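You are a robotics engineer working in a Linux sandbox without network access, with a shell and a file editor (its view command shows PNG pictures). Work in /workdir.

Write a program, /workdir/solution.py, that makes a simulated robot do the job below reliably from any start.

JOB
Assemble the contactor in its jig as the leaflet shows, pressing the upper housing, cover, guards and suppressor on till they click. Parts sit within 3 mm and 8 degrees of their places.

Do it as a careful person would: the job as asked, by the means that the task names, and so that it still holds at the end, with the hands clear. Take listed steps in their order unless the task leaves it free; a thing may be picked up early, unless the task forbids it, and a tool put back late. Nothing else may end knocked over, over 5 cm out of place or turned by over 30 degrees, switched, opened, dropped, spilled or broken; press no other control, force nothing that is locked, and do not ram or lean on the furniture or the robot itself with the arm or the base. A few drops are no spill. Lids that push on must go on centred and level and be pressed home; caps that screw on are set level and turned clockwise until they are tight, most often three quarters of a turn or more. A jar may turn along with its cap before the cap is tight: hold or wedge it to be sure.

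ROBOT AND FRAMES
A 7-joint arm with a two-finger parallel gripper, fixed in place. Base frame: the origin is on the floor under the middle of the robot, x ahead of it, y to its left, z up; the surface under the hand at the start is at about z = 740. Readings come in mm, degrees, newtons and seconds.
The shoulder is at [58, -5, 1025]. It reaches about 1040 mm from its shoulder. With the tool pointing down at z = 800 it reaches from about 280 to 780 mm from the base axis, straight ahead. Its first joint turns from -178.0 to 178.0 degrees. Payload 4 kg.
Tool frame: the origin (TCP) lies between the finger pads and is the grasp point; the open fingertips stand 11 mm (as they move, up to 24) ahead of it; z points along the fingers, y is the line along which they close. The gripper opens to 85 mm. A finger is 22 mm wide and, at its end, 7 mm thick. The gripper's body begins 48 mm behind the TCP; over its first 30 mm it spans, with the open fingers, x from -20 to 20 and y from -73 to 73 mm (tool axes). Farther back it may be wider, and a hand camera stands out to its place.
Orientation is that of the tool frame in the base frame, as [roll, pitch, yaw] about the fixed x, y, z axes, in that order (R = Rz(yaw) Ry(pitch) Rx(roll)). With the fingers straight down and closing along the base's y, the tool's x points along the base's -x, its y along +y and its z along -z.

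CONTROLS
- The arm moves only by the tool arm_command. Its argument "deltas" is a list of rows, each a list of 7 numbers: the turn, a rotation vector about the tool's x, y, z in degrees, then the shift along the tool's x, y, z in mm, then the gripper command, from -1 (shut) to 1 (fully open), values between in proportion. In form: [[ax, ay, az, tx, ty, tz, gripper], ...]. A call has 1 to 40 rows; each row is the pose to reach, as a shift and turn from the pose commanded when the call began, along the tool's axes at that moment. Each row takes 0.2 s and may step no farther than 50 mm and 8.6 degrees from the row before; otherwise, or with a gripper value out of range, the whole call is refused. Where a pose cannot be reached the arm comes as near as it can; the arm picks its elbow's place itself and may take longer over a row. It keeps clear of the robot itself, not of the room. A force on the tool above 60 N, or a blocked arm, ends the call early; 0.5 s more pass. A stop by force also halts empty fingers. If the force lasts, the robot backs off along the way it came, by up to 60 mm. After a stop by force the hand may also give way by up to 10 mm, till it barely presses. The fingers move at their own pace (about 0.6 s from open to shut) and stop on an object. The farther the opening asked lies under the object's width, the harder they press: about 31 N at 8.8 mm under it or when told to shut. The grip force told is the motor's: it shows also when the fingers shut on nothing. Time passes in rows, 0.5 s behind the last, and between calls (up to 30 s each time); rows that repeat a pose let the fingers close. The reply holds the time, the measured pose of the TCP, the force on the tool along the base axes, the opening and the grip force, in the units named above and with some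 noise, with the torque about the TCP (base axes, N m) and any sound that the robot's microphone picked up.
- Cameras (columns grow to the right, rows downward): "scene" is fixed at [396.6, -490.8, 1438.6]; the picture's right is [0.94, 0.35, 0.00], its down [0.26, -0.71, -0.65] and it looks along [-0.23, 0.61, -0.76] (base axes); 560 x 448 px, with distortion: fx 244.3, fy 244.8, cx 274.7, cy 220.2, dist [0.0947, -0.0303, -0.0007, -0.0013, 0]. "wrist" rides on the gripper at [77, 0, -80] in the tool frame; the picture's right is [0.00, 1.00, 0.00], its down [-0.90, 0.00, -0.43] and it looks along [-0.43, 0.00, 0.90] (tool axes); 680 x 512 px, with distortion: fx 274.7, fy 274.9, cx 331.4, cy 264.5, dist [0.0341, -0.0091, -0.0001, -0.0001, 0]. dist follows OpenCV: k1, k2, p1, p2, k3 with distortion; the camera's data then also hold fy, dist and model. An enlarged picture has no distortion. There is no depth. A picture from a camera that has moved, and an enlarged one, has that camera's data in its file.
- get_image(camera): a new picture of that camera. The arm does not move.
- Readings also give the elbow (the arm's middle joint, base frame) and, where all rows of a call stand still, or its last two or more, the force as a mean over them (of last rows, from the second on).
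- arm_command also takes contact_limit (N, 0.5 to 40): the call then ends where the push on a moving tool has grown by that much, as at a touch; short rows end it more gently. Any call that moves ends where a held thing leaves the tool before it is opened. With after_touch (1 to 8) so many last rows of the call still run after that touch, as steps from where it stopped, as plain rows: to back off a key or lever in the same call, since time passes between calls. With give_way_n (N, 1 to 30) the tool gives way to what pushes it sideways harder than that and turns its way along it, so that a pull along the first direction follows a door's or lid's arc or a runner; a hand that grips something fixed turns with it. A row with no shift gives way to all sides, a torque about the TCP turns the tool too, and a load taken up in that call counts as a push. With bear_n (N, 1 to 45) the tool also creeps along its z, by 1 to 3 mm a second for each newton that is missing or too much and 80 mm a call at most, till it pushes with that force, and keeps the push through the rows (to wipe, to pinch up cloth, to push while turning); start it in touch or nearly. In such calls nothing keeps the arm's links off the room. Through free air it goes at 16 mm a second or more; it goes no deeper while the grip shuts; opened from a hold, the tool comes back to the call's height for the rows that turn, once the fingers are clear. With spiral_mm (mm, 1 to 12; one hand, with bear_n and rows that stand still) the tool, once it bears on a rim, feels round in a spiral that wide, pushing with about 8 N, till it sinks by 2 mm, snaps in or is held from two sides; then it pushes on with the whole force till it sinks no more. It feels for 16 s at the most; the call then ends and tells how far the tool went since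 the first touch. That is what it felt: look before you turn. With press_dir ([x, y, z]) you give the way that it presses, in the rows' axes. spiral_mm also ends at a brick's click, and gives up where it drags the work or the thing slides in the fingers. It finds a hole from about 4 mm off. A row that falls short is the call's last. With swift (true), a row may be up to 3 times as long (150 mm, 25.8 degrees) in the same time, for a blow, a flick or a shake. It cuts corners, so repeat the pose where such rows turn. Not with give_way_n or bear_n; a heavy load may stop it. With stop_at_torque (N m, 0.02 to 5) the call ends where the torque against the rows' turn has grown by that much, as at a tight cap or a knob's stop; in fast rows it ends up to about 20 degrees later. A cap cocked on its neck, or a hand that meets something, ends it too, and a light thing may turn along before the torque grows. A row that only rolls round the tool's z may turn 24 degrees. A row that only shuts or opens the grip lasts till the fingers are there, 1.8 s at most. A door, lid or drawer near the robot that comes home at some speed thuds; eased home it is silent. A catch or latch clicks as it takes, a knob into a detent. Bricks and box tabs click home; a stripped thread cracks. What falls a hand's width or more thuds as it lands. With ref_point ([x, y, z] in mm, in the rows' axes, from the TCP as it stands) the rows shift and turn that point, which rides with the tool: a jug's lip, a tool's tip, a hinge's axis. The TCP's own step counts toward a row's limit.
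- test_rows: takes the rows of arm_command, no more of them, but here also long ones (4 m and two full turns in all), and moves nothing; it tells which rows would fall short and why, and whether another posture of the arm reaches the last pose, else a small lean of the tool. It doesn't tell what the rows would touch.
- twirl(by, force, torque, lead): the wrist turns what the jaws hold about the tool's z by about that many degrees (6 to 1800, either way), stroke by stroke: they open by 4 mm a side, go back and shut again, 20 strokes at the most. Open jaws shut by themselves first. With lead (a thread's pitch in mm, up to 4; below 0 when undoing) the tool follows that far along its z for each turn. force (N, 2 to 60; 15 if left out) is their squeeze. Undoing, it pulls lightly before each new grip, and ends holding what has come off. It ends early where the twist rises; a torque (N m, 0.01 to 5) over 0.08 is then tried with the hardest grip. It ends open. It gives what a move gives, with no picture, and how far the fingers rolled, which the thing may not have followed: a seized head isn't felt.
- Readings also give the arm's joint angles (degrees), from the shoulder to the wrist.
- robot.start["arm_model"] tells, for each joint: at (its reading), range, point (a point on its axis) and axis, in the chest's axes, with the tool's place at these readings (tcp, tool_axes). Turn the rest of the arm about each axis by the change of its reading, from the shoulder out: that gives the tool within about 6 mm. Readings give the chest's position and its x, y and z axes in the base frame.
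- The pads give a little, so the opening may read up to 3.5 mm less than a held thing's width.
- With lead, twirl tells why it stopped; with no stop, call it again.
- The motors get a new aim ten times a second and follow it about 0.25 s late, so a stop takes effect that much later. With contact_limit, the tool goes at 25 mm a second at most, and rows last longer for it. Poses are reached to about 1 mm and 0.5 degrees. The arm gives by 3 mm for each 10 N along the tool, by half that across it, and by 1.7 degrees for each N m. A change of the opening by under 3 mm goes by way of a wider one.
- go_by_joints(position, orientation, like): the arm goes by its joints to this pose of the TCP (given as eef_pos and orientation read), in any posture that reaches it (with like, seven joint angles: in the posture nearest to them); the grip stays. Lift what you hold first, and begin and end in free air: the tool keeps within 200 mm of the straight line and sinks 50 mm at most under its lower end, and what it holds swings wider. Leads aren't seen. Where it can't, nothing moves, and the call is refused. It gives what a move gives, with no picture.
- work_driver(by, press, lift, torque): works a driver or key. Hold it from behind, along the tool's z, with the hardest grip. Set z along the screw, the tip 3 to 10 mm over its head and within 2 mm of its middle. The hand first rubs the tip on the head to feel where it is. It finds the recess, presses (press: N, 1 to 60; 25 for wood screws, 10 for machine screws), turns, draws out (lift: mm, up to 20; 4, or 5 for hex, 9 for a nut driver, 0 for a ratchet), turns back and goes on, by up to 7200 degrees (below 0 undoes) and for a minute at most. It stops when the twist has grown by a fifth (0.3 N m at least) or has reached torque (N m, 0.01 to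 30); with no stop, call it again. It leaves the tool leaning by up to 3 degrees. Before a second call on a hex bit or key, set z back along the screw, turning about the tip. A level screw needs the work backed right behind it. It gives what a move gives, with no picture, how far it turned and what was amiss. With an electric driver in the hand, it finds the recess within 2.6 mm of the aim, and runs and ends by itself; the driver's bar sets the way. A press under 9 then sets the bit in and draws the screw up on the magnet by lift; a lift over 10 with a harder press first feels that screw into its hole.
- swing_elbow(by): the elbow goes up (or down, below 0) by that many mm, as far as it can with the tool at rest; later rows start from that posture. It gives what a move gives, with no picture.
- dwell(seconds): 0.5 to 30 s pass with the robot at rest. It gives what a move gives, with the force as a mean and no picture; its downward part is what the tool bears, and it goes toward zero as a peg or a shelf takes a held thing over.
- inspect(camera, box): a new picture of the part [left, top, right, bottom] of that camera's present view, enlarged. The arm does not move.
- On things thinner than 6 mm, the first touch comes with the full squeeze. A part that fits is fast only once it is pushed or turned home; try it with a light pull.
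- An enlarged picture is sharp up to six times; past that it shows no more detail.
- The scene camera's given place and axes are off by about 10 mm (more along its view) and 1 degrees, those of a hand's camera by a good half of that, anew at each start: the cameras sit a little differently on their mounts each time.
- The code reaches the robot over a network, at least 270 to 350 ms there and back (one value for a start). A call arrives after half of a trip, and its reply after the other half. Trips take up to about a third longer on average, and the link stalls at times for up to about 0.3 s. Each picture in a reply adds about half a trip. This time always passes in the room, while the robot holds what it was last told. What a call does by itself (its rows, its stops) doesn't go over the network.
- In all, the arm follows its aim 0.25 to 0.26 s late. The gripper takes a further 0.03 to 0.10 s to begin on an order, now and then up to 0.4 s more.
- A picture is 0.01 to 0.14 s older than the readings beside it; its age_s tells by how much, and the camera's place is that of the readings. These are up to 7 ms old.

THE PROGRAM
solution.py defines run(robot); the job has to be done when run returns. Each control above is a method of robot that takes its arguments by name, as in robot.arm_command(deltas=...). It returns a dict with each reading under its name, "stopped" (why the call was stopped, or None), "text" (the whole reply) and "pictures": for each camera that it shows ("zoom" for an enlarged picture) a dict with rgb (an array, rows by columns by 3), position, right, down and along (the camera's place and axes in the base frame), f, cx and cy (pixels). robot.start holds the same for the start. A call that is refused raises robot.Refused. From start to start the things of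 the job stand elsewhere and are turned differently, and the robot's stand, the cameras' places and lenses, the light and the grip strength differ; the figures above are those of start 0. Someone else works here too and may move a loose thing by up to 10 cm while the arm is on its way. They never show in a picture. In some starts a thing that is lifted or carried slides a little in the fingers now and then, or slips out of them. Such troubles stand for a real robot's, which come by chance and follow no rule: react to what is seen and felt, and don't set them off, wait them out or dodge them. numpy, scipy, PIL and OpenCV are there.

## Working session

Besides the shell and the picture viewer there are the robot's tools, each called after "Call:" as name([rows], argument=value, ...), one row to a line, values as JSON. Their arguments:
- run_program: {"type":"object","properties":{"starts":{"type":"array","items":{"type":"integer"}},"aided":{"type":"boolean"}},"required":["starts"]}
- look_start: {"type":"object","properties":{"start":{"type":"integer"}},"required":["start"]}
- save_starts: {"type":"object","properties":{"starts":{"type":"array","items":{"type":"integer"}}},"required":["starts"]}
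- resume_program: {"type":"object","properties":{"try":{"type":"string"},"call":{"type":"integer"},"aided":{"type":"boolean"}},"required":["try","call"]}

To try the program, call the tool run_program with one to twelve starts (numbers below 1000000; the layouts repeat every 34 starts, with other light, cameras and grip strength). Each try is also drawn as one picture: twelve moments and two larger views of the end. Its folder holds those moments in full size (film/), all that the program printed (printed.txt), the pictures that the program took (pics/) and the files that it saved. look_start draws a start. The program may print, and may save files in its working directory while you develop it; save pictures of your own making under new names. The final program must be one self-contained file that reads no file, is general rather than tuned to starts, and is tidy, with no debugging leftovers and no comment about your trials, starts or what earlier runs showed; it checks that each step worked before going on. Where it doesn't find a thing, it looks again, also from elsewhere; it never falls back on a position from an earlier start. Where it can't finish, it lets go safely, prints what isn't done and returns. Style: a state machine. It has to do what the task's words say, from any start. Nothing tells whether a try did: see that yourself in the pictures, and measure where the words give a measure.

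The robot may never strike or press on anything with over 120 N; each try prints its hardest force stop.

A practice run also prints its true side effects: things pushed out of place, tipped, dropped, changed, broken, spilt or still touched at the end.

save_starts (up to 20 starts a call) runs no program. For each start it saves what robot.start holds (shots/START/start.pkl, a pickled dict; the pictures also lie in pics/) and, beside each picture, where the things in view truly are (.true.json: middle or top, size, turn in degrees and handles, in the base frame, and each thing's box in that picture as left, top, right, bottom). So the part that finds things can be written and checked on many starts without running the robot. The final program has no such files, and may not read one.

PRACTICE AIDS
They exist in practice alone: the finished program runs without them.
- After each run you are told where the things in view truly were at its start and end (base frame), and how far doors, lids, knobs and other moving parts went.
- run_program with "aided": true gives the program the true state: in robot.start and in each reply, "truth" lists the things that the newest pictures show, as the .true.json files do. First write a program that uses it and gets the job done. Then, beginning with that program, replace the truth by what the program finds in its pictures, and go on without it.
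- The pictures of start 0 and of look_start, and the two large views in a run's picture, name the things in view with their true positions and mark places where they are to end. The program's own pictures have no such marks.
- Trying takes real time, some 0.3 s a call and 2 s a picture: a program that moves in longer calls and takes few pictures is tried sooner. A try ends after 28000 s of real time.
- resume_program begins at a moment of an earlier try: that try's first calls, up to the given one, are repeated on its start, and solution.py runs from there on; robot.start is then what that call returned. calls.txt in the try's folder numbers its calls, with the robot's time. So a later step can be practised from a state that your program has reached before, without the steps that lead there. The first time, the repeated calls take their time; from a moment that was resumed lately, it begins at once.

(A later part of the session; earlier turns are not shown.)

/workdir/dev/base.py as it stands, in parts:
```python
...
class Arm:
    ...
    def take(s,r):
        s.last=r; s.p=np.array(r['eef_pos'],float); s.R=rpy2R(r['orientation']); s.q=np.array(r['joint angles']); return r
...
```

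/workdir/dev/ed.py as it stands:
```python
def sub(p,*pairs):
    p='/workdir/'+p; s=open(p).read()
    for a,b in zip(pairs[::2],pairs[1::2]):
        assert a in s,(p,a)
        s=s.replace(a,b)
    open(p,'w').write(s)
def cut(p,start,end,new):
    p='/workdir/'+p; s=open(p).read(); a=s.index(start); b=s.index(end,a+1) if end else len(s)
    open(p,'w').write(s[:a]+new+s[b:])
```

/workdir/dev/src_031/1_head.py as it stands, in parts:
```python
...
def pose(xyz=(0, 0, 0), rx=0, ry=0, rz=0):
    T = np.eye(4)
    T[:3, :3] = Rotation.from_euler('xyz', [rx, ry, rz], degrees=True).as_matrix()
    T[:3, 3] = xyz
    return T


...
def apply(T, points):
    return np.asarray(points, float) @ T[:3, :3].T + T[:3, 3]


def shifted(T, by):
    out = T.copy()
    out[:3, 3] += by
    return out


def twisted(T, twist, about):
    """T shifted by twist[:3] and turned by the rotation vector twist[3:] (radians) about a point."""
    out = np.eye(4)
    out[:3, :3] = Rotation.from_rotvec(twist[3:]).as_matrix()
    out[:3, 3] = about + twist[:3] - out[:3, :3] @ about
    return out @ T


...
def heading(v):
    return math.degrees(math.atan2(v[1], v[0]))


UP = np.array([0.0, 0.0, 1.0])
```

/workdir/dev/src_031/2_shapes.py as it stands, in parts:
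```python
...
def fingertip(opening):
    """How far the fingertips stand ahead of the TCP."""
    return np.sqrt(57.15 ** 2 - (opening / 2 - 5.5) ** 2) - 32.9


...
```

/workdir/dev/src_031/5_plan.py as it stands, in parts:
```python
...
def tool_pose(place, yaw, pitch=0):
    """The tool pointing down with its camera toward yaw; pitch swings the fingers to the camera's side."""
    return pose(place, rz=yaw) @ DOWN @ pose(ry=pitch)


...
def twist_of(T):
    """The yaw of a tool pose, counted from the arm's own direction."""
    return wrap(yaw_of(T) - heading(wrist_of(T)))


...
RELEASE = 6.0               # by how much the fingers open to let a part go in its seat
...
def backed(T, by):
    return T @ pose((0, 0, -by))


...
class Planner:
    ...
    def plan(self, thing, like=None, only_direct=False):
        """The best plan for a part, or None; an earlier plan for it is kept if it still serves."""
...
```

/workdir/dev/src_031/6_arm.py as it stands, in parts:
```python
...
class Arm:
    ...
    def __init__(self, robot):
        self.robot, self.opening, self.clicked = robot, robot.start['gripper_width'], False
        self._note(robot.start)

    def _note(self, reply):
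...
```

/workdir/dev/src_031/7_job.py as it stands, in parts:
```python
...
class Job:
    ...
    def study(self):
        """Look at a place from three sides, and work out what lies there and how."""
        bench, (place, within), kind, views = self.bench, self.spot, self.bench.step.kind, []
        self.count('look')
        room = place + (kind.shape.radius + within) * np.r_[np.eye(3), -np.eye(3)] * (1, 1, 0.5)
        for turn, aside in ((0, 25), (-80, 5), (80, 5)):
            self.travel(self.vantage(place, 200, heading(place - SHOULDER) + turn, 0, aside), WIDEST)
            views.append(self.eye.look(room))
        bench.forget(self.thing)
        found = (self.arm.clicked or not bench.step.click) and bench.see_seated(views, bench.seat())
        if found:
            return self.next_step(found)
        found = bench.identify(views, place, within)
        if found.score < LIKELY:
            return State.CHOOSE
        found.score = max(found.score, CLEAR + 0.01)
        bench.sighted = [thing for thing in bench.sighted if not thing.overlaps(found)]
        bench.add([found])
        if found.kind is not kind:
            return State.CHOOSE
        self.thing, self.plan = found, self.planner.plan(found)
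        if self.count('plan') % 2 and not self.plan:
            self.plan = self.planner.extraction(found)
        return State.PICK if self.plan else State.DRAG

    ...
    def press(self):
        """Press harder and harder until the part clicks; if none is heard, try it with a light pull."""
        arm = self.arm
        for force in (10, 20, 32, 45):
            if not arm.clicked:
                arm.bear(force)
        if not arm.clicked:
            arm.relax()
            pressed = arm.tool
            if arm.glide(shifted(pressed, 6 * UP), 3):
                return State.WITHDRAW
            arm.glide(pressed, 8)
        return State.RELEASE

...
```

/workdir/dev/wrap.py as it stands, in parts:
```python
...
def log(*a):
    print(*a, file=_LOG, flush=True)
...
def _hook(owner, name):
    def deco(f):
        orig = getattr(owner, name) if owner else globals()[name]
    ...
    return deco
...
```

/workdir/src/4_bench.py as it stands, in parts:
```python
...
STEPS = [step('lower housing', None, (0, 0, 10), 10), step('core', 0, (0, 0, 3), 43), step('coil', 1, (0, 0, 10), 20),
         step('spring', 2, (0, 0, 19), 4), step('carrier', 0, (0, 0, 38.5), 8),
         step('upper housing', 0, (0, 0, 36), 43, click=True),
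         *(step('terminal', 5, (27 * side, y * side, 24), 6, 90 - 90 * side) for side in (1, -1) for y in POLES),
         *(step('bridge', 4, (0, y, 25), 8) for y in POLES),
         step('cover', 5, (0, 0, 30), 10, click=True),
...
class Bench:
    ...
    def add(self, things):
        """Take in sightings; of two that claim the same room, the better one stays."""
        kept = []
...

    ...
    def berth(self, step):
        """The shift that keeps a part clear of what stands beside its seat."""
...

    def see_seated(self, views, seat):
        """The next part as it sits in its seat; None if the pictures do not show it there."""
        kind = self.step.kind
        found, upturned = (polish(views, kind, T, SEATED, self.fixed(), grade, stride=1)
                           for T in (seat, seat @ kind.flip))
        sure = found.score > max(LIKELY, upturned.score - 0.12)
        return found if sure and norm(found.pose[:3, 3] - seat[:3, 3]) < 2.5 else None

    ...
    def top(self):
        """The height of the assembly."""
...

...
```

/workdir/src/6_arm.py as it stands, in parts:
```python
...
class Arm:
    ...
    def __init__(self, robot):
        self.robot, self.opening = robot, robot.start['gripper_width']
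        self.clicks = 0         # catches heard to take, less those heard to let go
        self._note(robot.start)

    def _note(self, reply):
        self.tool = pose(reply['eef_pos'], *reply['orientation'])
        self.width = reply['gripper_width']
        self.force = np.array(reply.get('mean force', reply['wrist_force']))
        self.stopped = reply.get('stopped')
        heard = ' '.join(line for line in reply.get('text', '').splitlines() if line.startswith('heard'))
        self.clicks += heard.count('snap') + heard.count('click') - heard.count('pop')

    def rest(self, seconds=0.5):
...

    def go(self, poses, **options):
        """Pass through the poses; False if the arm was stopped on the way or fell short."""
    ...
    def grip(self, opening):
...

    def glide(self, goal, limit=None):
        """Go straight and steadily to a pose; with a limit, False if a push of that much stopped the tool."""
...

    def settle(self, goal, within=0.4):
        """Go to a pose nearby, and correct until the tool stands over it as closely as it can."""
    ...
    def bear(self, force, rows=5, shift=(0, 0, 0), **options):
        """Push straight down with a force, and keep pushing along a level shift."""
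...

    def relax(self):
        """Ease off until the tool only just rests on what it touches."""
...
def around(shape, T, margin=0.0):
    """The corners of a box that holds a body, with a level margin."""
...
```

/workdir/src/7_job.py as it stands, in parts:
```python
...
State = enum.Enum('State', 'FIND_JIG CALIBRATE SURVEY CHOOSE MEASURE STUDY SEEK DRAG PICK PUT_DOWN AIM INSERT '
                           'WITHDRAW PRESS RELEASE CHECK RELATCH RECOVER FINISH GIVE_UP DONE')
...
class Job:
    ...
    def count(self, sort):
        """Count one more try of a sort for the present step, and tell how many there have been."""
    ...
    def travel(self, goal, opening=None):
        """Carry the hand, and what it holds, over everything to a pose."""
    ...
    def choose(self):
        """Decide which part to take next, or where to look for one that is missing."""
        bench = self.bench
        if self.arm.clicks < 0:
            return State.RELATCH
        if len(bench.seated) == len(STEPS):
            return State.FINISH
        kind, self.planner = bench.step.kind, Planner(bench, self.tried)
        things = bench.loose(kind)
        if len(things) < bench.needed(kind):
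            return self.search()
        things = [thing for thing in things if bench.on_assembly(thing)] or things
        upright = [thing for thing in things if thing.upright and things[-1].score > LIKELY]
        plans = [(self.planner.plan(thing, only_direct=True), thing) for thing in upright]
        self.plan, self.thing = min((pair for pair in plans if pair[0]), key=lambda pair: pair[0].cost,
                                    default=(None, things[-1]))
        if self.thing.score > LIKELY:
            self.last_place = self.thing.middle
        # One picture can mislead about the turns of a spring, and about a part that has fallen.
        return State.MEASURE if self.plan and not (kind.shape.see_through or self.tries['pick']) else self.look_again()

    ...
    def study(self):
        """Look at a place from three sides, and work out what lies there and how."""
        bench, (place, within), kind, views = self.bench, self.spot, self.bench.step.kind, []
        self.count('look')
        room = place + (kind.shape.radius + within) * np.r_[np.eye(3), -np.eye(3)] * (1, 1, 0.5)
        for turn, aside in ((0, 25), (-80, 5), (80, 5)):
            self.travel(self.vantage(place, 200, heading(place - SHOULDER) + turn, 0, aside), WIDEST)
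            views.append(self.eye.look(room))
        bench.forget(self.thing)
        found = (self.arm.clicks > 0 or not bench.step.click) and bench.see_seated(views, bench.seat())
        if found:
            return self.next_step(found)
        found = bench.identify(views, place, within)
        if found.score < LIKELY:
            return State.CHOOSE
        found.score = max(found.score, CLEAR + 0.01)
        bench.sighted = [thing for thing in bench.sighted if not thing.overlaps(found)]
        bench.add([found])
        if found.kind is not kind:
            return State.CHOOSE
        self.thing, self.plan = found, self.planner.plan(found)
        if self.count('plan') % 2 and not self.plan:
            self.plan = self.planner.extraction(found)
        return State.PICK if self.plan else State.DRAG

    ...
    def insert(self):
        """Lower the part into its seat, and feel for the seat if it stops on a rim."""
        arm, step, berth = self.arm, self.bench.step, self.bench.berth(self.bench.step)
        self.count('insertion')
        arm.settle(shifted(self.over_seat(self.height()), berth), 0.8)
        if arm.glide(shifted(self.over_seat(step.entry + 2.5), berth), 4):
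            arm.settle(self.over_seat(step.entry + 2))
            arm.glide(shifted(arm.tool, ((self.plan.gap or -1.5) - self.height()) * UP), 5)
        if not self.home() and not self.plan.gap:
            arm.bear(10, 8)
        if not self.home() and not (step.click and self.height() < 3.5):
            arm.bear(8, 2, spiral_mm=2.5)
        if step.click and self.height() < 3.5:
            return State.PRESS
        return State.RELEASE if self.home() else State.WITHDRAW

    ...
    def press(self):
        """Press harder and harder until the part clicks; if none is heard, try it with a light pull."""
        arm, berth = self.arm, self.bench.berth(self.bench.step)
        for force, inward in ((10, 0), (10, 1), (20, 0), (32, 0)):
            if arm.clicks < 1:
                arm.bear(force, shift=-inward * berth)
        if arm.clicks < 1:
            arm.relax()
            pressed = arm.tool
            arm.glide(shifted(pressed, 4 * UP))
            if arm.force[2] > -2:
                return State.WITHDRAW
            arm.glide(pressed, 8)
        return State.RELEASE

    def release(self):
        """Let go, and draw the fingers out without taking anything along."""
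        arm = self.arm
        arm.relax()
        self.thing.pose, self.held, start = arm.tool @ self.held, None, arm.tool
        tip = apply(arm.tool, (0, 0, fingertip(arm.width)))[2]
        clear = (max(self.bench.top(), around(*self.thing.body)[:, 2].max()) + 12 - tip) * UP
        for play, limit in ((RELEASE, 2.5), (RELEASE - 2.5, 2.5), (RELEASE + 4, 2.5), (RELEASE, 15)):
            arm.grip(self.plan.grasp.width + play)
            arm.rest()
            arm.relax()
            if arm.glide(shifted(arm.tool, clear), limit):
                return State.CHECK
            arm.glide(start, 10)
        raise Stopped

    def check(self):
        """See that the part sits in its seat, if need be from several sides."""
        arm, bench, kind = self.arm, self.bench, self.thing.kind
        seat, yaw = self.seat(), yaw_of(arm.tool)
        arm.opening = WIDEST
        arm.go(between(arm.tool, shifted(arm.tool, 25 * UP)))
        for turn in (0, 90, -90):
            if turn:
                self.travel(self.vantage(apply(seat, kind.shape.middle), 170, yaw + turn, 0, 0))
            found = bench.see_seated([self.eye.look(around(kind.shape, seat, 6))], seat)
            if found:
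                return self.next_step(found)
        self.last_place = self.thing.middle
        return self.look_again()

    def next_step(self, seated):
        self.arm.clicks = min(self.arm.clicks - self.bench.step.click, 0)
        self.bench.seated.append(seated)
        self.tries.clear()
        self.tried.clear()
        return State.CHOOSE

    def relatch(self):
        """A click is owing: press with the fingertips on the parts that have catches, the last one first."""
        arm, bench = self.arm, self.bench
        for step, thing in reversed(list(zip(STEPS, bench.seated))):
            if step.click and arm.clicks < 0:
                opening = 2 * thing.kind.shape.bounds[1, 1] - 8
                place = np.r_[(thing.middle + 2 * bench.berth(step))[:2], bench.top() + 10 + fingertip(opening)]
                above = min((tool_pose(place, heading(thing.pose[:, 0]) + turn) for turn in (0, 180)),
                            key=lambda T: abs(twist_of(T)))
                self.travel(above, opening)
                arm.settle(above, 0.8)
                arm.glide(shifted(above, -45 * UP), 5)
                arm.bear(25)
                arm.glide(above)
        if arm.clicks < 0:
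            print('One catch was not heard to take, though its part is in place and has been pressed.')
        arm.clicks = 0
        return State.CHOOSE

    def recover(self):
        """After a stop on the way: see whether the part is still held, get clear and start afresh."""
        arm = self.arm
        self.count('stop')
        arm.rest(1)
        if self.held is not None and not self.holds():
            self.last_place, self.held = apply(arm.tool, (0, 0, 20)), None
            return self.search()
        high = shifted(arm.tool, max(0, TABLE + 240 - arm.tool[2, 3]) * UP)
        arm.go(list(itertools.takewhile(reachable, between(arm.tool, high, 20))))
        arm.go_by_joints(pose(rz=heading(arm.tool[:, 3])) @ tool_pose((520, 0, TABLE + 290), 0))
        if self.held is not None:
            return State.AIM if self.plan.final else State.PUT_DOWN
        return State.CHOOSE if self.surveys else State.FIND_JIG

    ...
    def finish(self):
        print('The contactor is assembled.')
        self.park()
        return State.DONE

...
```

```bash
cd /workdir && for s in 23 45; do echo "#### $s"; awk '/^== RELEASE step (5|1[5678]) /{p=1} /^== MEASURE/{p=0} p' runs/033_start$s/log.txt | grep -v "inspect\|^== CHOOSE\|^== CHECK" | cut -c1-190 | sed 's/the force on the tool changed.*//' | head -$([ $s = 23 ] && echo 120 || echo 0); done
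```

```text
#### 23
== RELEASE step 5 upper housing (531s)
   217 t524 arm8 {'bear_n': 2} part [-0.42  0.18 -0.18] r[   0.1   -0.2 -179.8] F [-0.15, -0.23, 2.58] w 54.2 g25 
TWIST
   218 t526 arm3  part [-0.38 -0.2  -0.28] r[   0.2   -0.3 -178.1] F [0.04, 0.47, -0.17] w 54.2 g25 heard: pop
   219 t527 arm3  part [-0.32 -0.19 -0.28] r[   0.2   -0.2 -179.4] F [0.14, -0.1, 0.29] w 54.2 g25 
TWISTED 0
   220 t528 arm1  [ 0.51 -0.1  83.62] r[-180.     0.   179.8] F [-0.23, 0.1, 0.26] w 60.4 g0 
   222 t534 arm18 {'contact_limit': 2.5} [  0.31  -0.2  113.52] r[-180.     0.   179.8] F [-0.11, 0.34, -0.12] w 60.4 g0 
   223 t536 arm1  [  0.9   -0.9  139.32] r[179.8  -0.1 179.9] F [0.1, -0.1, 0.8] w 85.0 g0 
seated upper housing 0.68 off [-0.4   0.16 -0.38] r[   0.1   -0.2 -179.5] in jig [-0.17 -0.02 45.84] r[  -0.    -0.2 -179.7] 
== RELATCH step 6 terminal (546s)
   226 t540 arm1  [ -0.19   1.   113.92] r[ 179.8   -0.1 -179.6] F [-0.1, 0.4, 0.0] w 46.5 g0 
   227 t541 arm3  [ -0.49   0.   113.12] r[-179.9    0.3 -179.6] F [0.11, -0.24, 0.08] w 46.5 g0 
   228 t544 arm25 {'contact_limit': 5} [-0.09 -0.3  97.72] r[-179.9    0.3 -179.6] F [-0.9, 0.1, 1.2] w 46.5 g0 heard: snap | stopped in row 11: 
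   229 t546 arm5 {'bear_n': 25} [-0.19  1.1  96.62] r[-179.7    0.2 -179.8] F [-4.42, -1.72, 18.82] w 48.7 g7 
   230 t548 arm4  [ 0.1  -0.7  97.92] r[ 179.6    0.1 -179.8] F [0.63, 0.14, 0.25] w 45.5 g0 stopped in row 4: the held thing left the tool; the commanded pose is now the measured one
== RELEASE step 15 cover (975s)
   437 t1010 arm8 {'bear_n': 2} part [ 0.08 -0.55 -0.01] r[-0.1  0.1  0. ] F [-0.69, 0.0, 1.81] w 49.9 g25 
TWIST
   438 t1012 arm3  part [-0.02 -0.18 -0.01] r[0.  0.1 2. ] F [-0.37, -0.51, 0.19] w 49.9 g24 heard: pop
   439 t1013 arm3  part [ 0.28 -0.58 -0.01] r[0.  0.1 0.1] F [-0.7, -0.5, 0.32] w 49.9 g25 
TWISTED 0
   440 t1015 arm1  [ -0.29   0.2  114.62] r[-179.9    0.1   89.5] F [0.05, 0.1, -0.08] w 56.3 g0 
   442 t1020 arm15 {'contact_limit': 2.5} [ -0.19   0.1  138.52] r[-179.9    0.1   89.5] F [0.02, 0.05, 0.22] w 56.3 g0 
   443 t1022 arm1  [ -0.19   0.8  164.02] r[-179.9    0.1   89.5] F [1.2, -0.2, -0.3] w 85.1 g0 
seated cover 0.79 off [ 0.31 -0.23  0.04] r[-0.2  0.1  0.1] in jig [-0.45  0.13 75.85] r[ -0.2  -0.1 179.6] 
== RELATCH step 16 guard (990s)
   446 t1028 arm13  [  0.41  -0.2  137.12] r[179.9   0.  179.4] F [-0.2, 0.9, -0.8] w 46.4 g0 
   447 t1030 arm3  [ -1.39  -0.4  137.02] r[179.9  -0.  179.7] F [0.19, 0.26, 0.06] w 46.4 g0 
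   448 t1031 arm3  [ -0.69   0.5  138.02] r[179.9  -0.  179.7] F [0.15, -0.02, 0.29] w 46.4 g0 
   449 t1033 arm25 {'contact_limit': 5} [  0.01   0.3  127.52] r[180.    0.  179.2] F [0.2, -1.0, 1.8] w 46.4 g0 heard: snap | stopped in row 8: 
   450 t1035 arm5 {'bear_n': 25} [ -0.29   1.3  127.02] r[-179.9    0.   179.1] F [-4.3, -1.85, 19.16] w 48.2 g7 
   451 t1037 arm3  [ -0.49   0.2  128.02] r[179.8   0.2 179.5] F [-0.73, 0.36, 10.5] w 45.5 g0 stopped in row 3: the held thing left the tool; the commanded pose is now the measured one
== RELEASE step 16 guard (1032s)
TWIST
   467 t1075 arm3  part [-0.37  0.71  0.12] r[ 0.1 -0.2  0.9] F [-1.32, -0.05, 2.38] w 53.8 g24 
   468 t1076 arm3  part [-0.38  1.69  0.1 ] r[ 0.1 -0.4  2.9] F [-2.98, -0.85, 3.37] w 53.8 g25 heard: pop
   469 t1078 arm3  part [0.18 0.18 0.2 ] r[ 0.3 -0.5  1.4] F [-4.3, -0.32, 3.7] w 53.8 g25 
   470 t1079 arm3  part [-0.06 -0.45  0.1 ] r[-0.1 -0.4  0.3] F [-2.54, 0.01, 3.46] w 53.8 g24 
   471 t1081 arm3  part [-0.06 -0.45  0.1 ] r[-0.1 -0.4  0.3] F [-2.98, -0.08, 3.46] w 53.8 g25 
   472 t1082 arm3  part [-0.11 -0.37 -0.09] r[ 0.  -0.3 -0.1] F [-1.64, 0.61, 2.87] w 53.8 g24 
   473 t1084 arm3  part [-0.11 -0.37 -0.09] r[ 0.  -0.3 -0.1] F [-1.59, 0.72, 2.92] w 53.8 g25 
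TWISTED 0
   474 t1085 arm1  [-38.39   1.64 101.82] r[179.8  -1.3 179.4] F [-0.31, -0.03, 0.58] w 60.5 g0 
   476 t1091 arm20 {'contact_limit': 2.5} [-38.39   1.34 137.02] r[179.7  -1.3 179.4] F [0.1, 0.02, 0.1] w 60.5 g0 
   477 t1092 arm1  [-37.99   0.54 161.72] r[179.7  -1.3 179.4] F [0.2, -0.3, -0.6] w 85.2 g0 
seated guard 0.76 off [-0.21 -0.41 -0.1 ] r[-0.   0.1 -0.4] in jig [-35.43   0.77  75.8 ] r[ -0.   -0.1 179.1] 
== RELATCH step 17 guard (1056s)
   480 t1096 arm1  [-39.49   1.64 137.22] r[179.9   0.3 179. ] F [-0.3, 1.7, -0.2] w 46.4 g0 
   481 t1098 arm3  [-39.49   0.74 137.22] r[179.9  -0.4 178.9] F [-0.22, 0.39, -0.14] w 46.4 g0 
   482 t1101 arm25 {'contact_limit': 5} [-39.39   0.94 116.62] r[-179.8    0.   178.9] F [0.3, -0.2, 0.8] w 46.4 g0 stopped in row 14: 
   483 t1103 arm5 {'bear_n': 25} [-40.39   2.24 115.42] r[-179.7    0.3  178.9] F [-4.46, -1.5, 18.57] w 48.6 g8 
   484 t1105 arm4  [-37.59  -0.36 120.92] r[179.8  -0.2 178.9] F [-0.62, -0.61, -0.07] w 46.3 g0 stopped in row 4: the held thing left the tool; the commanded pose is now the measured one
   485 t1106 arm3  [ -0.59   1.2  137.52] r[179.9   0.2 179.4] F [0.3, -0.2, 0.7] w 46.3 g0 
   486 t1108 arm3  [ -0.39  -0.   137.12] r[-179.7    0.   179.4] F [0.06, 0.09, 0.1] w 46.3 g0 
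   487 t1110 arm25 {'contact_limit': 5} [ -0.39   0.1  127.52] r[-179.9    0.   179.4] F [-0.4, 1.0, 1.0] w 46.3 g0 stopped in row 8: 
   488 t1112 arm5 {'bear_n': 25} [ -0.69   0.8  126.82] r[179.9   0.1 179.4] F [-4.69, -1.81, 18.93] w 47.5 g7 
   489 t1114 arm3  [ -0.79  -0.4  128.32] r[-179.9   -0.1  179.5] F [-1.44, -0.53, 9.76] w 46.6 g0 stopped in row 3: the held thing left the tool; the commanded pose is now the measured one
   490 t1115 arm3  [  0.01   0.2  137.22] r[-179.9   -0.1  179.5] F [0.1, -0.8, 0.6] w 46.6 g0 
   491 t1118 arm25 {'contact_limit': 5} [ -0.09   0.6  127.62] r[-179.9   -0.1  179.4] F [-0.5, 0.6, 1.3] w 46.6 g0 stopped in row 8: 
   492 t1120 arm5 {'bear_n': 25} [ -0.19   1.6  126.92] r[-179.9    0.   179.4] F [-5.14, -1.93, 19.3] w 48.0 g8 
   493 t1121 arm3  [  0.01   0.1  127.32] r[179.7   0.  179.5] F [-1.04, -0.4, 9.8] w 47.1 g1 
== RELEASE step 17 guard (1116s)
TWIST
   509 t1159 arm3  part [ 0.15 -0.9   0.28] r[-0.1  0.2  1.2] F [-0.51, -0.24, 3.46] w 53.8 g25 
   510 t1161 arm3  part [-0.15 -1.1   0.19] r[0.  0.  2.1] F [0.48, 0.05, 3.48] w 53.8 g25 
   511 t1162 arm3  part [-0.51 -0.97 -0.01] r[-0.2  0.1  4.3] F [1.9, -0.49, 2.93] w 54.4 g25 
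   512 t1164 arm3  part [ 0.39  0.05 -0.3 ] r[-0.1 -0.1  1.9] F [1.2, -1.55, 3.54] w 54.4 g25 
   513 t1165 arm3  part [ 0.74  0.54 -0.22] r[0.1 0.2 0.1] F [-1.08, -1.53, 3.09] w 54.4 g25 
   514 t1166 arm3  part [0.49 0.71 0.07] r[ 0.1  0.3 -0.4] F [-1.5, -2.03, 3.52] w 54.4 g24 
   515 t1168 arm3  part [ 0.49 -0.41  0.2 ] r[-0.1 -0.1 -0.8] F [-0.76, -1.48, 0.86] w 54.4 g24 heard: pop
TWISTED 0
   516 t1169 arm1  [ 38.11   0.96 102.82] r[180.   -0.1 178.8] F [0.07, -0.61, -0.27] w 60.2 g0 
   518 t1175 arm20 {'contact_limit': 2.5} [ 37.51   0.46 137.22] r[180.   -0.1 178.8] F [0.21, 0.01, 0.06] w 60.2 g0 
   519 t1176 arm1  [ 37.91   1.36 162.62] r[180.   -0.1 178.8] F [0.0, -0.3, -0.3] w 85.1 g0 
seated guard 0.84 off [ 0.93 -0.69 -0.09] r[-0.  -0.1 -1.6] in jig [34.43  0.46 75.61] r[ -0.   -0.3 177.9] 
== RELATCH step 18 suppressor (1143s)
   522 t1181 arm1  [ 38.61  -0.34 138.02] r[-179.7   -0.4  177.9] F [-0.1, -0.1, -0.2] w 46.3 g0 
   523 t1184 arm25 {'contact_limit': 5} [ 38.31   0.16 116.42] r[-179.8    0.1  177.9] F [-0.8, 0.2, 1.4] w 46.3 g0 heard: snap | stopped in row 14: 
   524 t1186 arm5 {'bear_n': 25} [ 38.51   1.36 115.52] r[-179.7   -0.1  178.1] F [-4.32, -1.79, 18.96] w 48.5 g7 
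   525 t1188 arm4  [ 38.31  -0.24 122.02] r[179.9   0.2 177.7] F [-0.22, 0.35, 1.09] w 45.6 g0 stopped in row 4: the held thing left the tool; the commanded pose is now the measured one
== RELEASE step 18 suppressor (1178s)
TWIST
   540 t1222 arm3  part [-0.33  0.48  0.1 ] r[ 0.4 -0.2  2. ] F [-1.79, 0.5, 3.38] w 28.1 g25 heard: pop, snap
   541 t1224 arm3  part [-0.36  0.77  0.  ] r[0.4 0.2 3.1] F [-2.19, -0.64, 3.33] w 28.1 g25 heard: pop
   542 t1225 arm3  part [-0.37  0.17  0.  ] r[0.3 0.1 0.4] F [-2.8, -2.0, 3.85] w 28.1 g24 
   543 t1227 arm3  part [-0.18  0.32  0.1 ] r[0.2 0.3 0.1] F [-2.81, -1.92, 3.97] w 28.1 g25 
TWISTED 0
   544 t1229 arm1  [ -0.49   0.8  133.02] r[180.   -0.6  89.7] F [-0.04, 0.18, 0.19] w 34.1 g0 
   546 t1234 arm14 {'contact_limit': 2.5} [ -0.29   1.3  156.52] r[-179.6   -1.3   89.4] F [0.0, 0.06, -0.06] w 34.1 g0 
   547 t1235 arm1  [ -0.89   1.1  181.52] r[-179.6   -1.3   89.4] F [0.0, 0.4, 0.3] w 85.1 g0 
seated suppressor 0.73 off [-0.31  0.36 -0.04] r[-0.  -0.   0.1] in jig [ -0.42   0.35 100.78] r[ -0.2  -0.1 179.6] 
== RELATCH step 19  (1199s)
   550 t1242 arm14  [ -0.19   0.5  154.42] r[179.9  -0.1 179.7] F [0.4, 0.4, 1.0] w 9.6 g0 
   551 t1244 arm25 {'contact_limit': 5} [  0.31   0.4  145.42] r[180.   -0.1 179.6] F [0.6, -0.3, 0.7] w 9.6 g0 stopped in row 8: 
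   552 t1246 arm5 {'bear_n': 25} [  0.01   1.2  145.02] r[179.6  -0.1 179.5] F [-4.64, -1.8, 18.84] w 10.5 g3 
   553 t1247 arm3  [  0.01   0.8  145.22] r[-179.9    0.   179.6] F [-0.5, -0.16, 9.99] w 10.2 g2 
   554 t1249 arm4  [ 38.81  -0.04 147.02] r[-179.8    0.1  178. ] F [-0.1, 0.5, 0.4] w 45.8 g0 
   555 t1250 arm3  [ 37.71   0.06 152.32] r[-179.8    0.1  178. ] F [0.13, -0.19, 0.12] w 45.8 g0 
   556 t1252 arm3  [ 38.71   0.26 152.82] r[179.9  -0.3 177.5] F [-0.25, 0.17, -0.11] w 45.8 g0 
   557 t1257 arm25 {'contact_limit': 5} [ 38.21   0.86 116.62] r[-179.8    0.1  178. ] F [0.0, 0.1, 1.7] w 45.8 g0 heard: snap | stopped in row 21: 
   558 t1259 arm5 {'bear_n': 25} [ 38.51   2.16 115.32] r[-179.6   -0.1  178.2] F [-3.93, -2.09, 18.92] w 49.0 g6 heard: pop
   559 t1260 arm6  [ 38.51  -0.54 124.22] r[179.9   0.2 177.7] F [0.2, -0.3, 0.7] w 45.5 g0 stopped in row 4: the held thing left the tool; the commanded pose is now the measured one
   560 t1262 arm4  [-38.89   0.74 152.32] r[-179.9    0.3  179. ] F [0.5, 0.9, 0.1] w 45.5 g0 
   561 t1267 arm25 {'contact_limit': 5} [-39.79   0.24 116.62] r[180.   -0.2 179.1] F [-0.1, 0.3, 1.2] w 45.5 g0 stopped in row 21: 
   562 t1269 arm5 {'bear_n': 25} [-40.79   1.54 115.42] r[-179.9   -0.1  179. ] F [-3.84, -1.52, 18.26] w 48.3 g7 
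   563 t1271 arm6  [-38.29  -0.26 122.92] r[179.8  -0.3 179.1] F [0.8, -0.1, 0.8] w 45.5 g0 stopped in row 4: the held thing left the tool; the commanded pose is now the measured one
   564 t1272 arm3  [ -1.49  -0.6  152.12] r[179.9   0.  179.2] F [-0.4, 0.1, 0.1] w 45.5 g0 
   565 t1274 arm3  [  0.01   1.6  151.42] r[-179.6   -0.2  179.7] F [-0.42, 0.15, -0.09] w 45.5 g0 
   566 t1275 arm3  [ -0.69   0.4  152.62] r[179.9   0.1 179.7] F [-0.17, -0.02, -0.19] w 45.5 g0 
   567 t1279 arm25 {'contact_limit': 5} [  0.01   0.6  127.72] r[180.    0.1 179.2] F [-0.4, 0.8, 1.2] w 45.5 g0 heard: snap, snap | stopped in row 16: 
   568 t1281 arm5 {'bear_n': 25} [ -0.29   1.9  127.02] r[-179.7    0.1  179.2] F [-4.38, -2.02, 18.94] w 48.3 g6 
   569 t1282 arm5  [ -0.29   0.2  130.22] r[180.    0.1 179.2] F [0.1, 0.7, 0.8] w 45.7 g0 stopped in row 4: the held thing left the tool; the commanded pose is now the measured one
== FINISH step 19  (1239s)
   570 t1286 arm14  [  -0.61 -120.9   279.82] r[179.9   0.   89.6] F [0.0, -0.6, -0.7] w 45.7 g0 
#### 45
```

```bash
cd /workdir && awk '/^== INSERT step 1[678] /{p=1} /^== MEASURE/{p=0} p' runs/033_start45/log.txt | grep -v "inspect\|^== CHOOSE\|^== CHECK\| arm3  \[" | sed 's/the force on the tool changed.*//; s/; the commanded.*//; s/stopped in row [0-9]*: the held thing left the tool/LEFT/' | cut -c1-170 | awk 'NR<32 || NR>70'
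```

```text
== INSERT step 16 guard (1246s)
   524 t1308 arm3  part [ 2.05 -0.12 40.69] r[   0.    -0.2 -179.9] F [-0.04, -0.15, 0.01] w 53.9 g39 
   525 t1312 arm16 {'contact_limit': 4} part [ 1.6   0.31 13.37] r[  -0.3    0.2 -179.9] F [0.17, -0.2, -0.1] w 53.9 g40 
   526 t1314 arm3  part [-0.19 -0.58 13.39] r[   0.1   -0.2 -179.9] F [0.05, 0.11, 0.1] w 53.9 g39 
   527 t1315 arm3  part [-0.2  -0.39 12.87] r[  -0.3    0.2 -179.9] F [0.27, 0.08, -0.08] w 53.9 g40 
   528 t1317 arm3  part [ 1.    0.28 12.97] r[   0.4    0.2 -179.9] F [0.1, 0.22, 0.1] w 53.9 g40 
   529 t1318 arm3  part [-0.79  0.6  12.69] r[  0.   -0.2 179.6] F [-0.15, 0.43, 0.04] w 53.9 g40 
   530 t1320 arm3  part [ 0.   -0.19 12.47] r[  -0.3    0.2 -179.9] F [0.14, -0.09, 0.11] w 53.9 g39 
   531 t1323 arm9 {'contact_limit': 5} part [-0.07 -0.44  0.38] r[  -0.2   -0.  -179.9] F [-0.65, 0.05, 2.52] w 53.9 g40 heard: snap
== PRESS step 16 guard (1262s)
== RELEASE step 16 guard (1262s)
TWIST
   532 t1324 arm3  part [-0.33  0.52  0.08] r[  -0.3   -0.1 -178.4] F [-2.12, -0.79, 2.9] w 53.9 g40 heard: pop
   533 t1326 arm3  part [-0.07 -0.42  0.28] r[  -0.1   -0.  -179.4] F [-0.94, 0.0, 3.05] w 53.9 g40 
TWISTED 0
   534 t1327 arm1  [-39.47   0.7  102.26] r[-179.7   -0.5 -179.4] F [-0.26, -0.09, 0.58] w 59.7 g0 
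   536 t1333 arm20 {'contact_limit': 2.5} [-38.87   1.   137.16] r[-179.7   -0.5 -179.4] F [-0.21, 0.18, 0.13] w 59.7 g0 
   537 t1335 arm1  [-37.07   0.3  160.56] r[-179.7   -0.5 -179.4] F [0.9, 1.1, -0.9] w 85.3 g0 
seated guard 0.77 off [ 0.06 -0.24 -0.  ] r[   0.    -0.  -179.5] in jig [-35.55  -0.07  75.84] r[ 0.  -0.2  0.4] 
== RELATCH step 17 guard (1275s)
   540 t1339 arm1  [-39.86   1.4  137.06] r[ 179.8   -0.2 -179.4] F [-0.4, 0.1, -0.4] w 46.1 g0 
   543 t1346 arm25 {'contact_limit': 5} [-39.47   0.1  115.76] r[ 179.9   -0.1 -179.4] F [-0.3, 0.7, 1.7] w 46.1 g0 stopped in row 15: 
   544 t1348 arm5 {'bear_n': 25} [-40.76   1.2  114.46] r[ 179.9   -0.1 -179.7] F [-4.29, -1.55, 17.75] w 47.7 g6 
   545 t1349 arm4  [-38.77  -1.2  120.06] r[ 179.8   -0.2 -179.4] F [-0.45, -0.27, -0.04] w 46.1 g0 LEFT
   546 t1351 arm4  [  0.83  -0.75 136.96] r[-180.     0.  -179.9] F [-0.3, -0.3, -0.4] w 46.1 g0 
   548 t1355 arm25 {'contact_limit': 5} [ -0.27   0.05 126.56] r[-180.     0.1 -179.8] F [-1.1, -0.5, 1.8] w 46.1 g0 stopped in row 9: 
   549 t1357 arm5 {'bear_n': 25} [ -0.46   1.25 126.06] r[-179.8    0.  -179.8] F [-4.78, -1.89, 18.05] w 48.1 g7 
== RECOVER step 17 guard (1297s)
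   553 t1364 arm6  [  0.23  -2.75 237.46] r[-179.8    0.4 -179.7] F [-0.2, 0.0, -0.8] w 46.5 g0 
   554 t1368 go_0  [  37.75 -143.3   289.56] r[180.   -0.1 104.9] F [0.3, 0.2, -0.2] w 46.5 g0 
== RELATCH step 17 guard (1301s)
== RELEASE step 17 guard (1414s)
TWIST
   612 t1498 arm3  part [ 0.32 -0.45  0.48] r[-0.  -0.   1.2] F [-0.72, -0.3, 4.09] w 53.9 g40 heard: snap
   613 t1499 arm3  part [ 0.   -1.    0.12] r[-0.2 -0.4  2.9] F [1.82, 0.88, 3.2] w 53.9 g40 heard: pop
   614 t1501 arm3  part [ 0.   -1.31  0.2 ] r[-0.2 -0.2  3.8] F [2.19, 1.92, 3.01] w 53.9 g40 heard: pop
   615 t1502 arm3  part [-0.03 -0.18  0.28] r[-0.3 -0.1  2.1] F [3.52, 0.09, 2.54] w 53.9 g40 
   616 t1504 arm3  part [0.07 0.85 0.19] r[ 0.1 -0.1  0.7] F [2.02, -0.06, 2.62] w 53.9 g40 
   617 t1505 arm3  part [0.18 0.81 0.19] r[ 0.1 -0.1  0.3] F [1.29, 0.29, 3.15] w 53.9 g40 
   618 t1507 arm3  part [-0.08  0.91  0.2 ] r[-0.  -0.2 -0.1] F [0.66, 0.23, 3.41] w 53.9 g40 
   619 t1508 arm3  part [-0.02  0.76  0.19] r[ 0.1 -0.1 -0.1] F [-0.22, -0.14, 3.85] w 53.9 g40 
   620 t1510 arm3  part [-0.38  0.17  0.1 ] r[ 0.1 -0.2  0.4] F [-1.56, -0.64, 3.13] w 53.9 g40 
TWISTED 0
   621 t1511 arm1  [ 41.93  -0.5  101.96] r[-179.7   -9.7 -179.7] F [-0.08, 0.03, 0.35] w 60.0 g0 
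   623 t1517 arm20 {'contact_limit': 2.5} [ 41.53   0.4  135.86] r[-179.8   -9.8 -179.7] F [-0.33, 0.28, -0.19] w 60.0 g0 
   624 t1519 arm1  [ 42.03   0.9  160.46] r[-179.8   -9.8 -179.7] F [-0.2, -0.2, 0.1] w 85.2 g0 
seated guard 0.83 off [-0.17 -0.08 -0.07] r[ 0.  -0.1  0.4] in jig [35.39 -0.25 75.9 ] r[   0.     0.  -179.6] 
== RELATCH step 18 suppressor (1442s)
   627 t1523 arm2  [ 39.33  -0.8  138.46] r[-179.8    0.1 -179.8] F [-0.4, 0.3, 0.3] w 45.9 g0 
   628 t1526 arm26 {'contact_limit': 5} [ 39.23  -1.   115.86] r[-179.8    0.  -179.8] F [-0.3, 0.3, 1.3] w 45.9 g0 stopped in row 15: 
   629 t1528 arm5 {'bear_n': 25} [ 39.03   0.5  114.56] r[ 179.9   -0.2 -179.6] F [-4.79, -1.99, 18.03] w 47.8 g7 
   630 t1530 arm4  [ 39.43  -1.7  118.56] r[-179.8    0.  -179.8] F [0.51, 0.34, 0.72] w 46.1 g0 LEFT
   631 t1532 arm5  [-41.47   0.51 138.16] r[-179.8    0.1 -179.8] F [0.8, 1.2, -0.3] w 46.1 g0 
   633 t1537 arm25 {'contact_limit': 5} [-39.57   0.3  115.46] r[ 179.9    0.1 -179.7] F [-0.8, -1.2, 0.5] w 46.1 g0 stopped in row 14: 
   634 t1539 arm5 {'bear_n': 25} [-40.76   1.6  114.66] r[ 179.8    0.2 -179.7] F [-4.0, -1.87, 17.77] w 48.1 g6 
   635 t1541 arm4  [-38.87  -0.9  119.66] r[ 179.8    0.1 -179.6] F [-0.25, 0.08, 0.1] w 46.0 g0 LEFT
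   636 t1542 arm4  [  0.34   1.55 136.66] r[179.8   0.2 179.9] F [0.0, 0.0, -1.0] w 46.0 g0 
   638 t1546 arm25 {'contact_limit': 5} [ -0.47  -0.05 126.86] r[-179.9   -0.2 -179.6] F [-0.1, -1.0, 1.4] w 46.0 g0 heard: snap, snap | stopped in row 9: 
   639 t1548 arm5 {'bear_n': 25} [ -0.77   0.95 126.16] r[-179.9   -0.1 -179.6] F [-4.95, -1.83, 17.79] w 48.2 g7 
== INSERT step 18 suppressor (1494s)
   656 t1586 arm3  part [-0.04 -0.23 15.  ] r[   0.1   -0.  -179.5] F [0.27, -0.06, 0.02] w 17.8 g40 
   657 t1588 arm6 {'contact_limit': 4} part [-0.13 -0.51  7.8 ] r[  0.1  -0.1 180. ] F [0.05, 0.07, -0.03] w 17.8 g40 
   658 t1590 arm3  part [0.57 0.1  6.9 ] r[  0.1  -0.1 180. ] F [-0.07, 0.32, 0.28] w 17.8 g40 
   659 t1592 arm3  part [-0.83  0.59  6.71] r[ -0.6  -0.  180. ] F [-0.06, -0.05, 0.05] w 17.8 g40 
   660 t1593 arm3  part [0.67 0.04 7.  ] r[  0.2  -0.1 180. ] F [-0.35, 0.04, 0.03] w 17.8 g40 
   661 t1594 arm3  part [-0.33 -0.5   6.5 ] r[  0.1  -0.1 180. ] F [0.11, 0.3, -0.12] w 17.8 g40 
   662 t1597 arm7 {'contact_limit': 5} part [ 0.24 -0.14  0.3 ] r[  0.2   0.2 180. ] F [0.61, 0.8, 2.46] w 17.8 g40 heard: snap
== PRESS step 18 suppressor (1504s)
== RELEASE step 18 suppressor (1504s)
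TWIST
   663 t1598 arm3  part [0.1  0.16 0.3 ] r[   0.2    0.4 -178.1] F [-0.83, 0.08, 3.06] w 17.8 g40 heard: pop
   664 t1600 arm3  part [0.44 0.17 0.4 ] r[   0.     0.2 -179.8] F [-0.07, 0.53, 3.18] w 17.8 g39 
TWISTED 0
   665 t1601 arm1  [ -0.77   0.15 132.56] r[179.8   0.9 179.9] F [0.0, 0.09, 0.75] w 23.7 g0 
   667 t1606 arm14 {'contact_limit': 2.5} [ -0.77   0.25 156.06] r[179.8   0.9 179.9] F [0.08, -0.18, 0.06] w 23.7 g0 
   668 t1608 arm1  [  0.53   1.05 182.36] r[179.8   0.9 179.8] F [-0.1, -0.8, -0.1] w 84.4 g0 
seated suppressor 0.77 off [ 0.12  0.29 -0.03] r[   0.     0.1 -179.8] in jig [ -0.3    0.05 100.85] r[0.2 0.1 0.1] 
== RELATCH step 19  (1515s)
   671 t1612 arm1  [ -1.97   1.05 155.86] r[-179.9    0.1  179.9] F [0.5, -0.4, 0.8] w 10.3 g0 
   674 t1617 arm25 {'contact_limit': 5} [  0.13   0.05 144.46] r[ 179.5    0.1 -179.6] F [-0.7, -0.3, -0.5] w 10.3 g0 stopped in row 9: 
   675 t1619 arm5 {'bear_n': 25} [ -0.17   1.05 144.06] r[ 179.1    0.1 -179.7] F [-4.48, -1.61, 17.99] w 11.1 g2 
   677 t1622 arm4  [ 39.03  -2.4  145.66] r[-179.6   -0.3 -179.8] F [-0.3, 0.9, 0.1] w 46.7 g0 
   680 t1631 arm25 {'contact_limit': 5} [ 39.33   0.1  115.66] r[-179.9   -0.1 -179.9] F [0.2, -0.8, -0.1] w 46.7 g1 stopped in row 22: 
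   681 t1632 arm5 {'bear_n': 25} [ 39.24   1.4  114.76] r[ 179.9   -0.4 -179.8] F [-5.5, -2.39, 18.39] w 47.6 g7 heard: pop
   682 t1634 arm6  [ 38.43  -0.4  122.26] r[-180.    -0.1 -179.8] F [0.6, -0.6, 1.2] w 46.3 g0 LEFT
   683 t1636 arm4  [-40.17  -3.6  150.36] r[-179.9    0.1 -179.9] F [-0.3, 0.5, 0.4] w 46.3 g0 
   685 t1643 arm25 {'contact_limit': 5} [-39.27   0.5  115.46] r[-179.9   -0.  -179.8] F [0.1, 1.2, 1.0] w 46.3 g0 stopped in row 22: 
   686 t1645 arm5 {'bear_n': 25} [-39.76   1.4  114.66] r[-179.8    0.  -179.8] F [-4.26, -1.64, 17.72] w 48.0 g7 
   687 t1646 arm6  [-39.67  -0.5  123.36] r[ 179.8   -0.2 -179.8] F [0.4, -0.4, 0.6] w 46.4 g0 LEFT
   690 t1653 arm25 {'contact_limit': 5} [  0.13   0.75 126.56] r[180.    0.  179.6] F [0.3, -0.1, 1.2] w 46.4 g0 heard: snap, snap | stopped in row 16: 
   691 t1656 arm5 {'bear_n': 25} [  0.14   2.65 126.06] r[-179.8   -0.1  179.7] F [-4.06, -2.12, 18.58] w 47.4 g6 
   692 t1658 arm5  [ -0.37  -1.25 130.06] r[-179.9    0.   179.7] F [0.4, 0.7, 1.6] w 46.0 g0 LEFT
== FINISH step 19  (1558s)
   693 t1661 arm14  [  -2.12 -121.35  278.66] r[180.   -0.3  89.8] F [0.0, 0.9, 0.7] w 46.0 g0 
```

```bash
cd /workdir/dev && python - <<'E'
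from ed import *
sub('src/6_arm.py',
"""        self.robot, self.opening = robot, robot.start['gripper_width']
        self.clicks = 0         # catches heard to take, less those heard to let go
""","""        self.robot, self.opening, self.clicked = robot, robot.start['gripper_width'], False
        self.catches = 0        # how many were heard to take, less those heard to let go
""",
"""        self.clicks += heard.count('snap') + heard.count('click') - heard.count('pop')
""","""        clicks = heard.count('snap') + heard.count('click')
        self.clicked = self.clicked or clicks > 0
        self.catches += clicks - heard.count('pop')
""")
sub('src/4_bench.py',
"""    def see_seated(self""","""    def catches(self):
        \"\"\"How many catches should be holding by now.\"\"\"
        return sum(step.click for step in STEPS[:len(self.seated)])

    def see_seated(self""")
sub('src/7_job.py',
"""        if self.arm.clicks < 0:
            return State.RELATCH
""","""        if self.arm.catches < bench.catches() and self.tries['relatch'] < 3:
            return State.RELATCH
""",
"(self.arm.clicks > 0 or not bench.step.click)","(self.arm.clicked or not bench.step.click)",
"""        self.count('insertion')
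""","""        self.count('insertion')
        arm.clicked = False
""",
"if arm.clicks < 1:","if not arm.clicked:",
"""        print('The contactor is assembled.')
""","""        fast = self.arm.catches >= self.bench.catches()
        print('The contactor is assembled.' if fast else 'All parts are in place, but a catch was not heard to take.')
""")
cut('src/7_job.py',"    def release(self):","    def check(self):",
'''    def let_go(self, width, top):
        """Open the fingers, and draw them out to above a height without taking anything along."""
        arm, start = self.arm, self.arm.tool
        clear = (top + 12 - apply(start, (0, 0, fingertip(width)))[2]) * UP
        for play, limit in ((RELEASE, 2.5), (RELEASE - 2.5, 2.5), (RELEASE + 4, 2.5), (RELEASE, 15)):
            arm.grip(width + play)
            arm.rest()
            arm.relax()
            if arm.glide(shifted(arm.tool, clear), limit):
                return
            arm.glide(start, 10)
        raise Stopped

    def release(self):
        self.arm.relax()
        self.thing.pose, self.held = self.arm.tool @ self.held, None
        self.let_go(self.plan.grasp.width, max(self.bench.top(), around(*self.thing.body)[:, 2].max()))
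        return State.CHECK

''')
cut('src/7_job.py',"    def next_step(self","    def recover(self):",
'''    def next_step(self, seated):
        self.bench.seated.append(seated)
        self.tries.clear()
        self.tried.clear()
        self.arm.clicked = False
        return State.CHOOSE

    def relatch(self):
        """A catch has let go: take hold of each part that has one, the last part first, and press it home again."""
        arm, bench = self.arm, self.bench
        self.tries['relatch'] += 1
        for step, thing in reversed(list(zip(STEPS, bench.seated))):
            if step.click and arm.catches < bench.catches():
                width, tip = 2 * thing.kind.shape.bounds[1, 1], thing.middle + 2 * bench.berth(step) + 4 * UP
                tools = [tool_pose(tip + fingertip(width) * UP, heading(thing.pose[:, 0]) + turn) for turn in (0, 180)]
                tool = min(tools, key=lambda T: abs(twist_of(T)))
                self.travel(backed(tool, bench.top() + 10 - tip[2]), width + 12)
                if arm.glide(tool, 4) and arm.settle(tool):
                    arm.grip(0)
                    arm.bear(10)
                    arm.relax()
                self.let_go(width, bench.top())
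        arm.clicked = False
        return State.CHOOSE

''')
E
cat > popx.py <<'E'

# practice only: turn a latched part a little until its catch lets go, to try the recovery
_POPPED = set()
@_hook(Job, 'release')
def _(orig, s):
    n = len(s.bench.seated); arm = s.arm
    if s.bench.step.click and n not in _POPPED and arm.clicked:
        _POPPED.add(n); arm.relax(); T0 = arm.tool; log('TWIST'); c0 = arm.catches
        c = (T0 @ s.held)[:3, 3]
        for a in (2, 3, 4):
            if arm.catches >= c0:
                arm.go([twisted(T0, np.radians([0, 0, 0, 0, 0, a]), c)] * 3, give_way_n=30)
        arm.glide(T0)
        log('TWISTED', arm.catches - c0)
    return orig(s)
E
cd .. && grep -n "clicks" src/*.py; awk 'length>120' src/*.py; python dev/build.py --tries 99 --limit 3000 --extra dev/popx.py
```

```text
src/6_arm.py:22:        clicks = heard.count('snap') + heard.count('click')
src/6_arm.py:23:        self.clicked = self.clicked or clicks > 0
src/6_arm.py:24:        self.catches += clicks - heard.count('pop')
src/7_job.py:345:        """Press harder and harder until the part clicks; if none is heard, try it with a light pull."""
2166 lines
```

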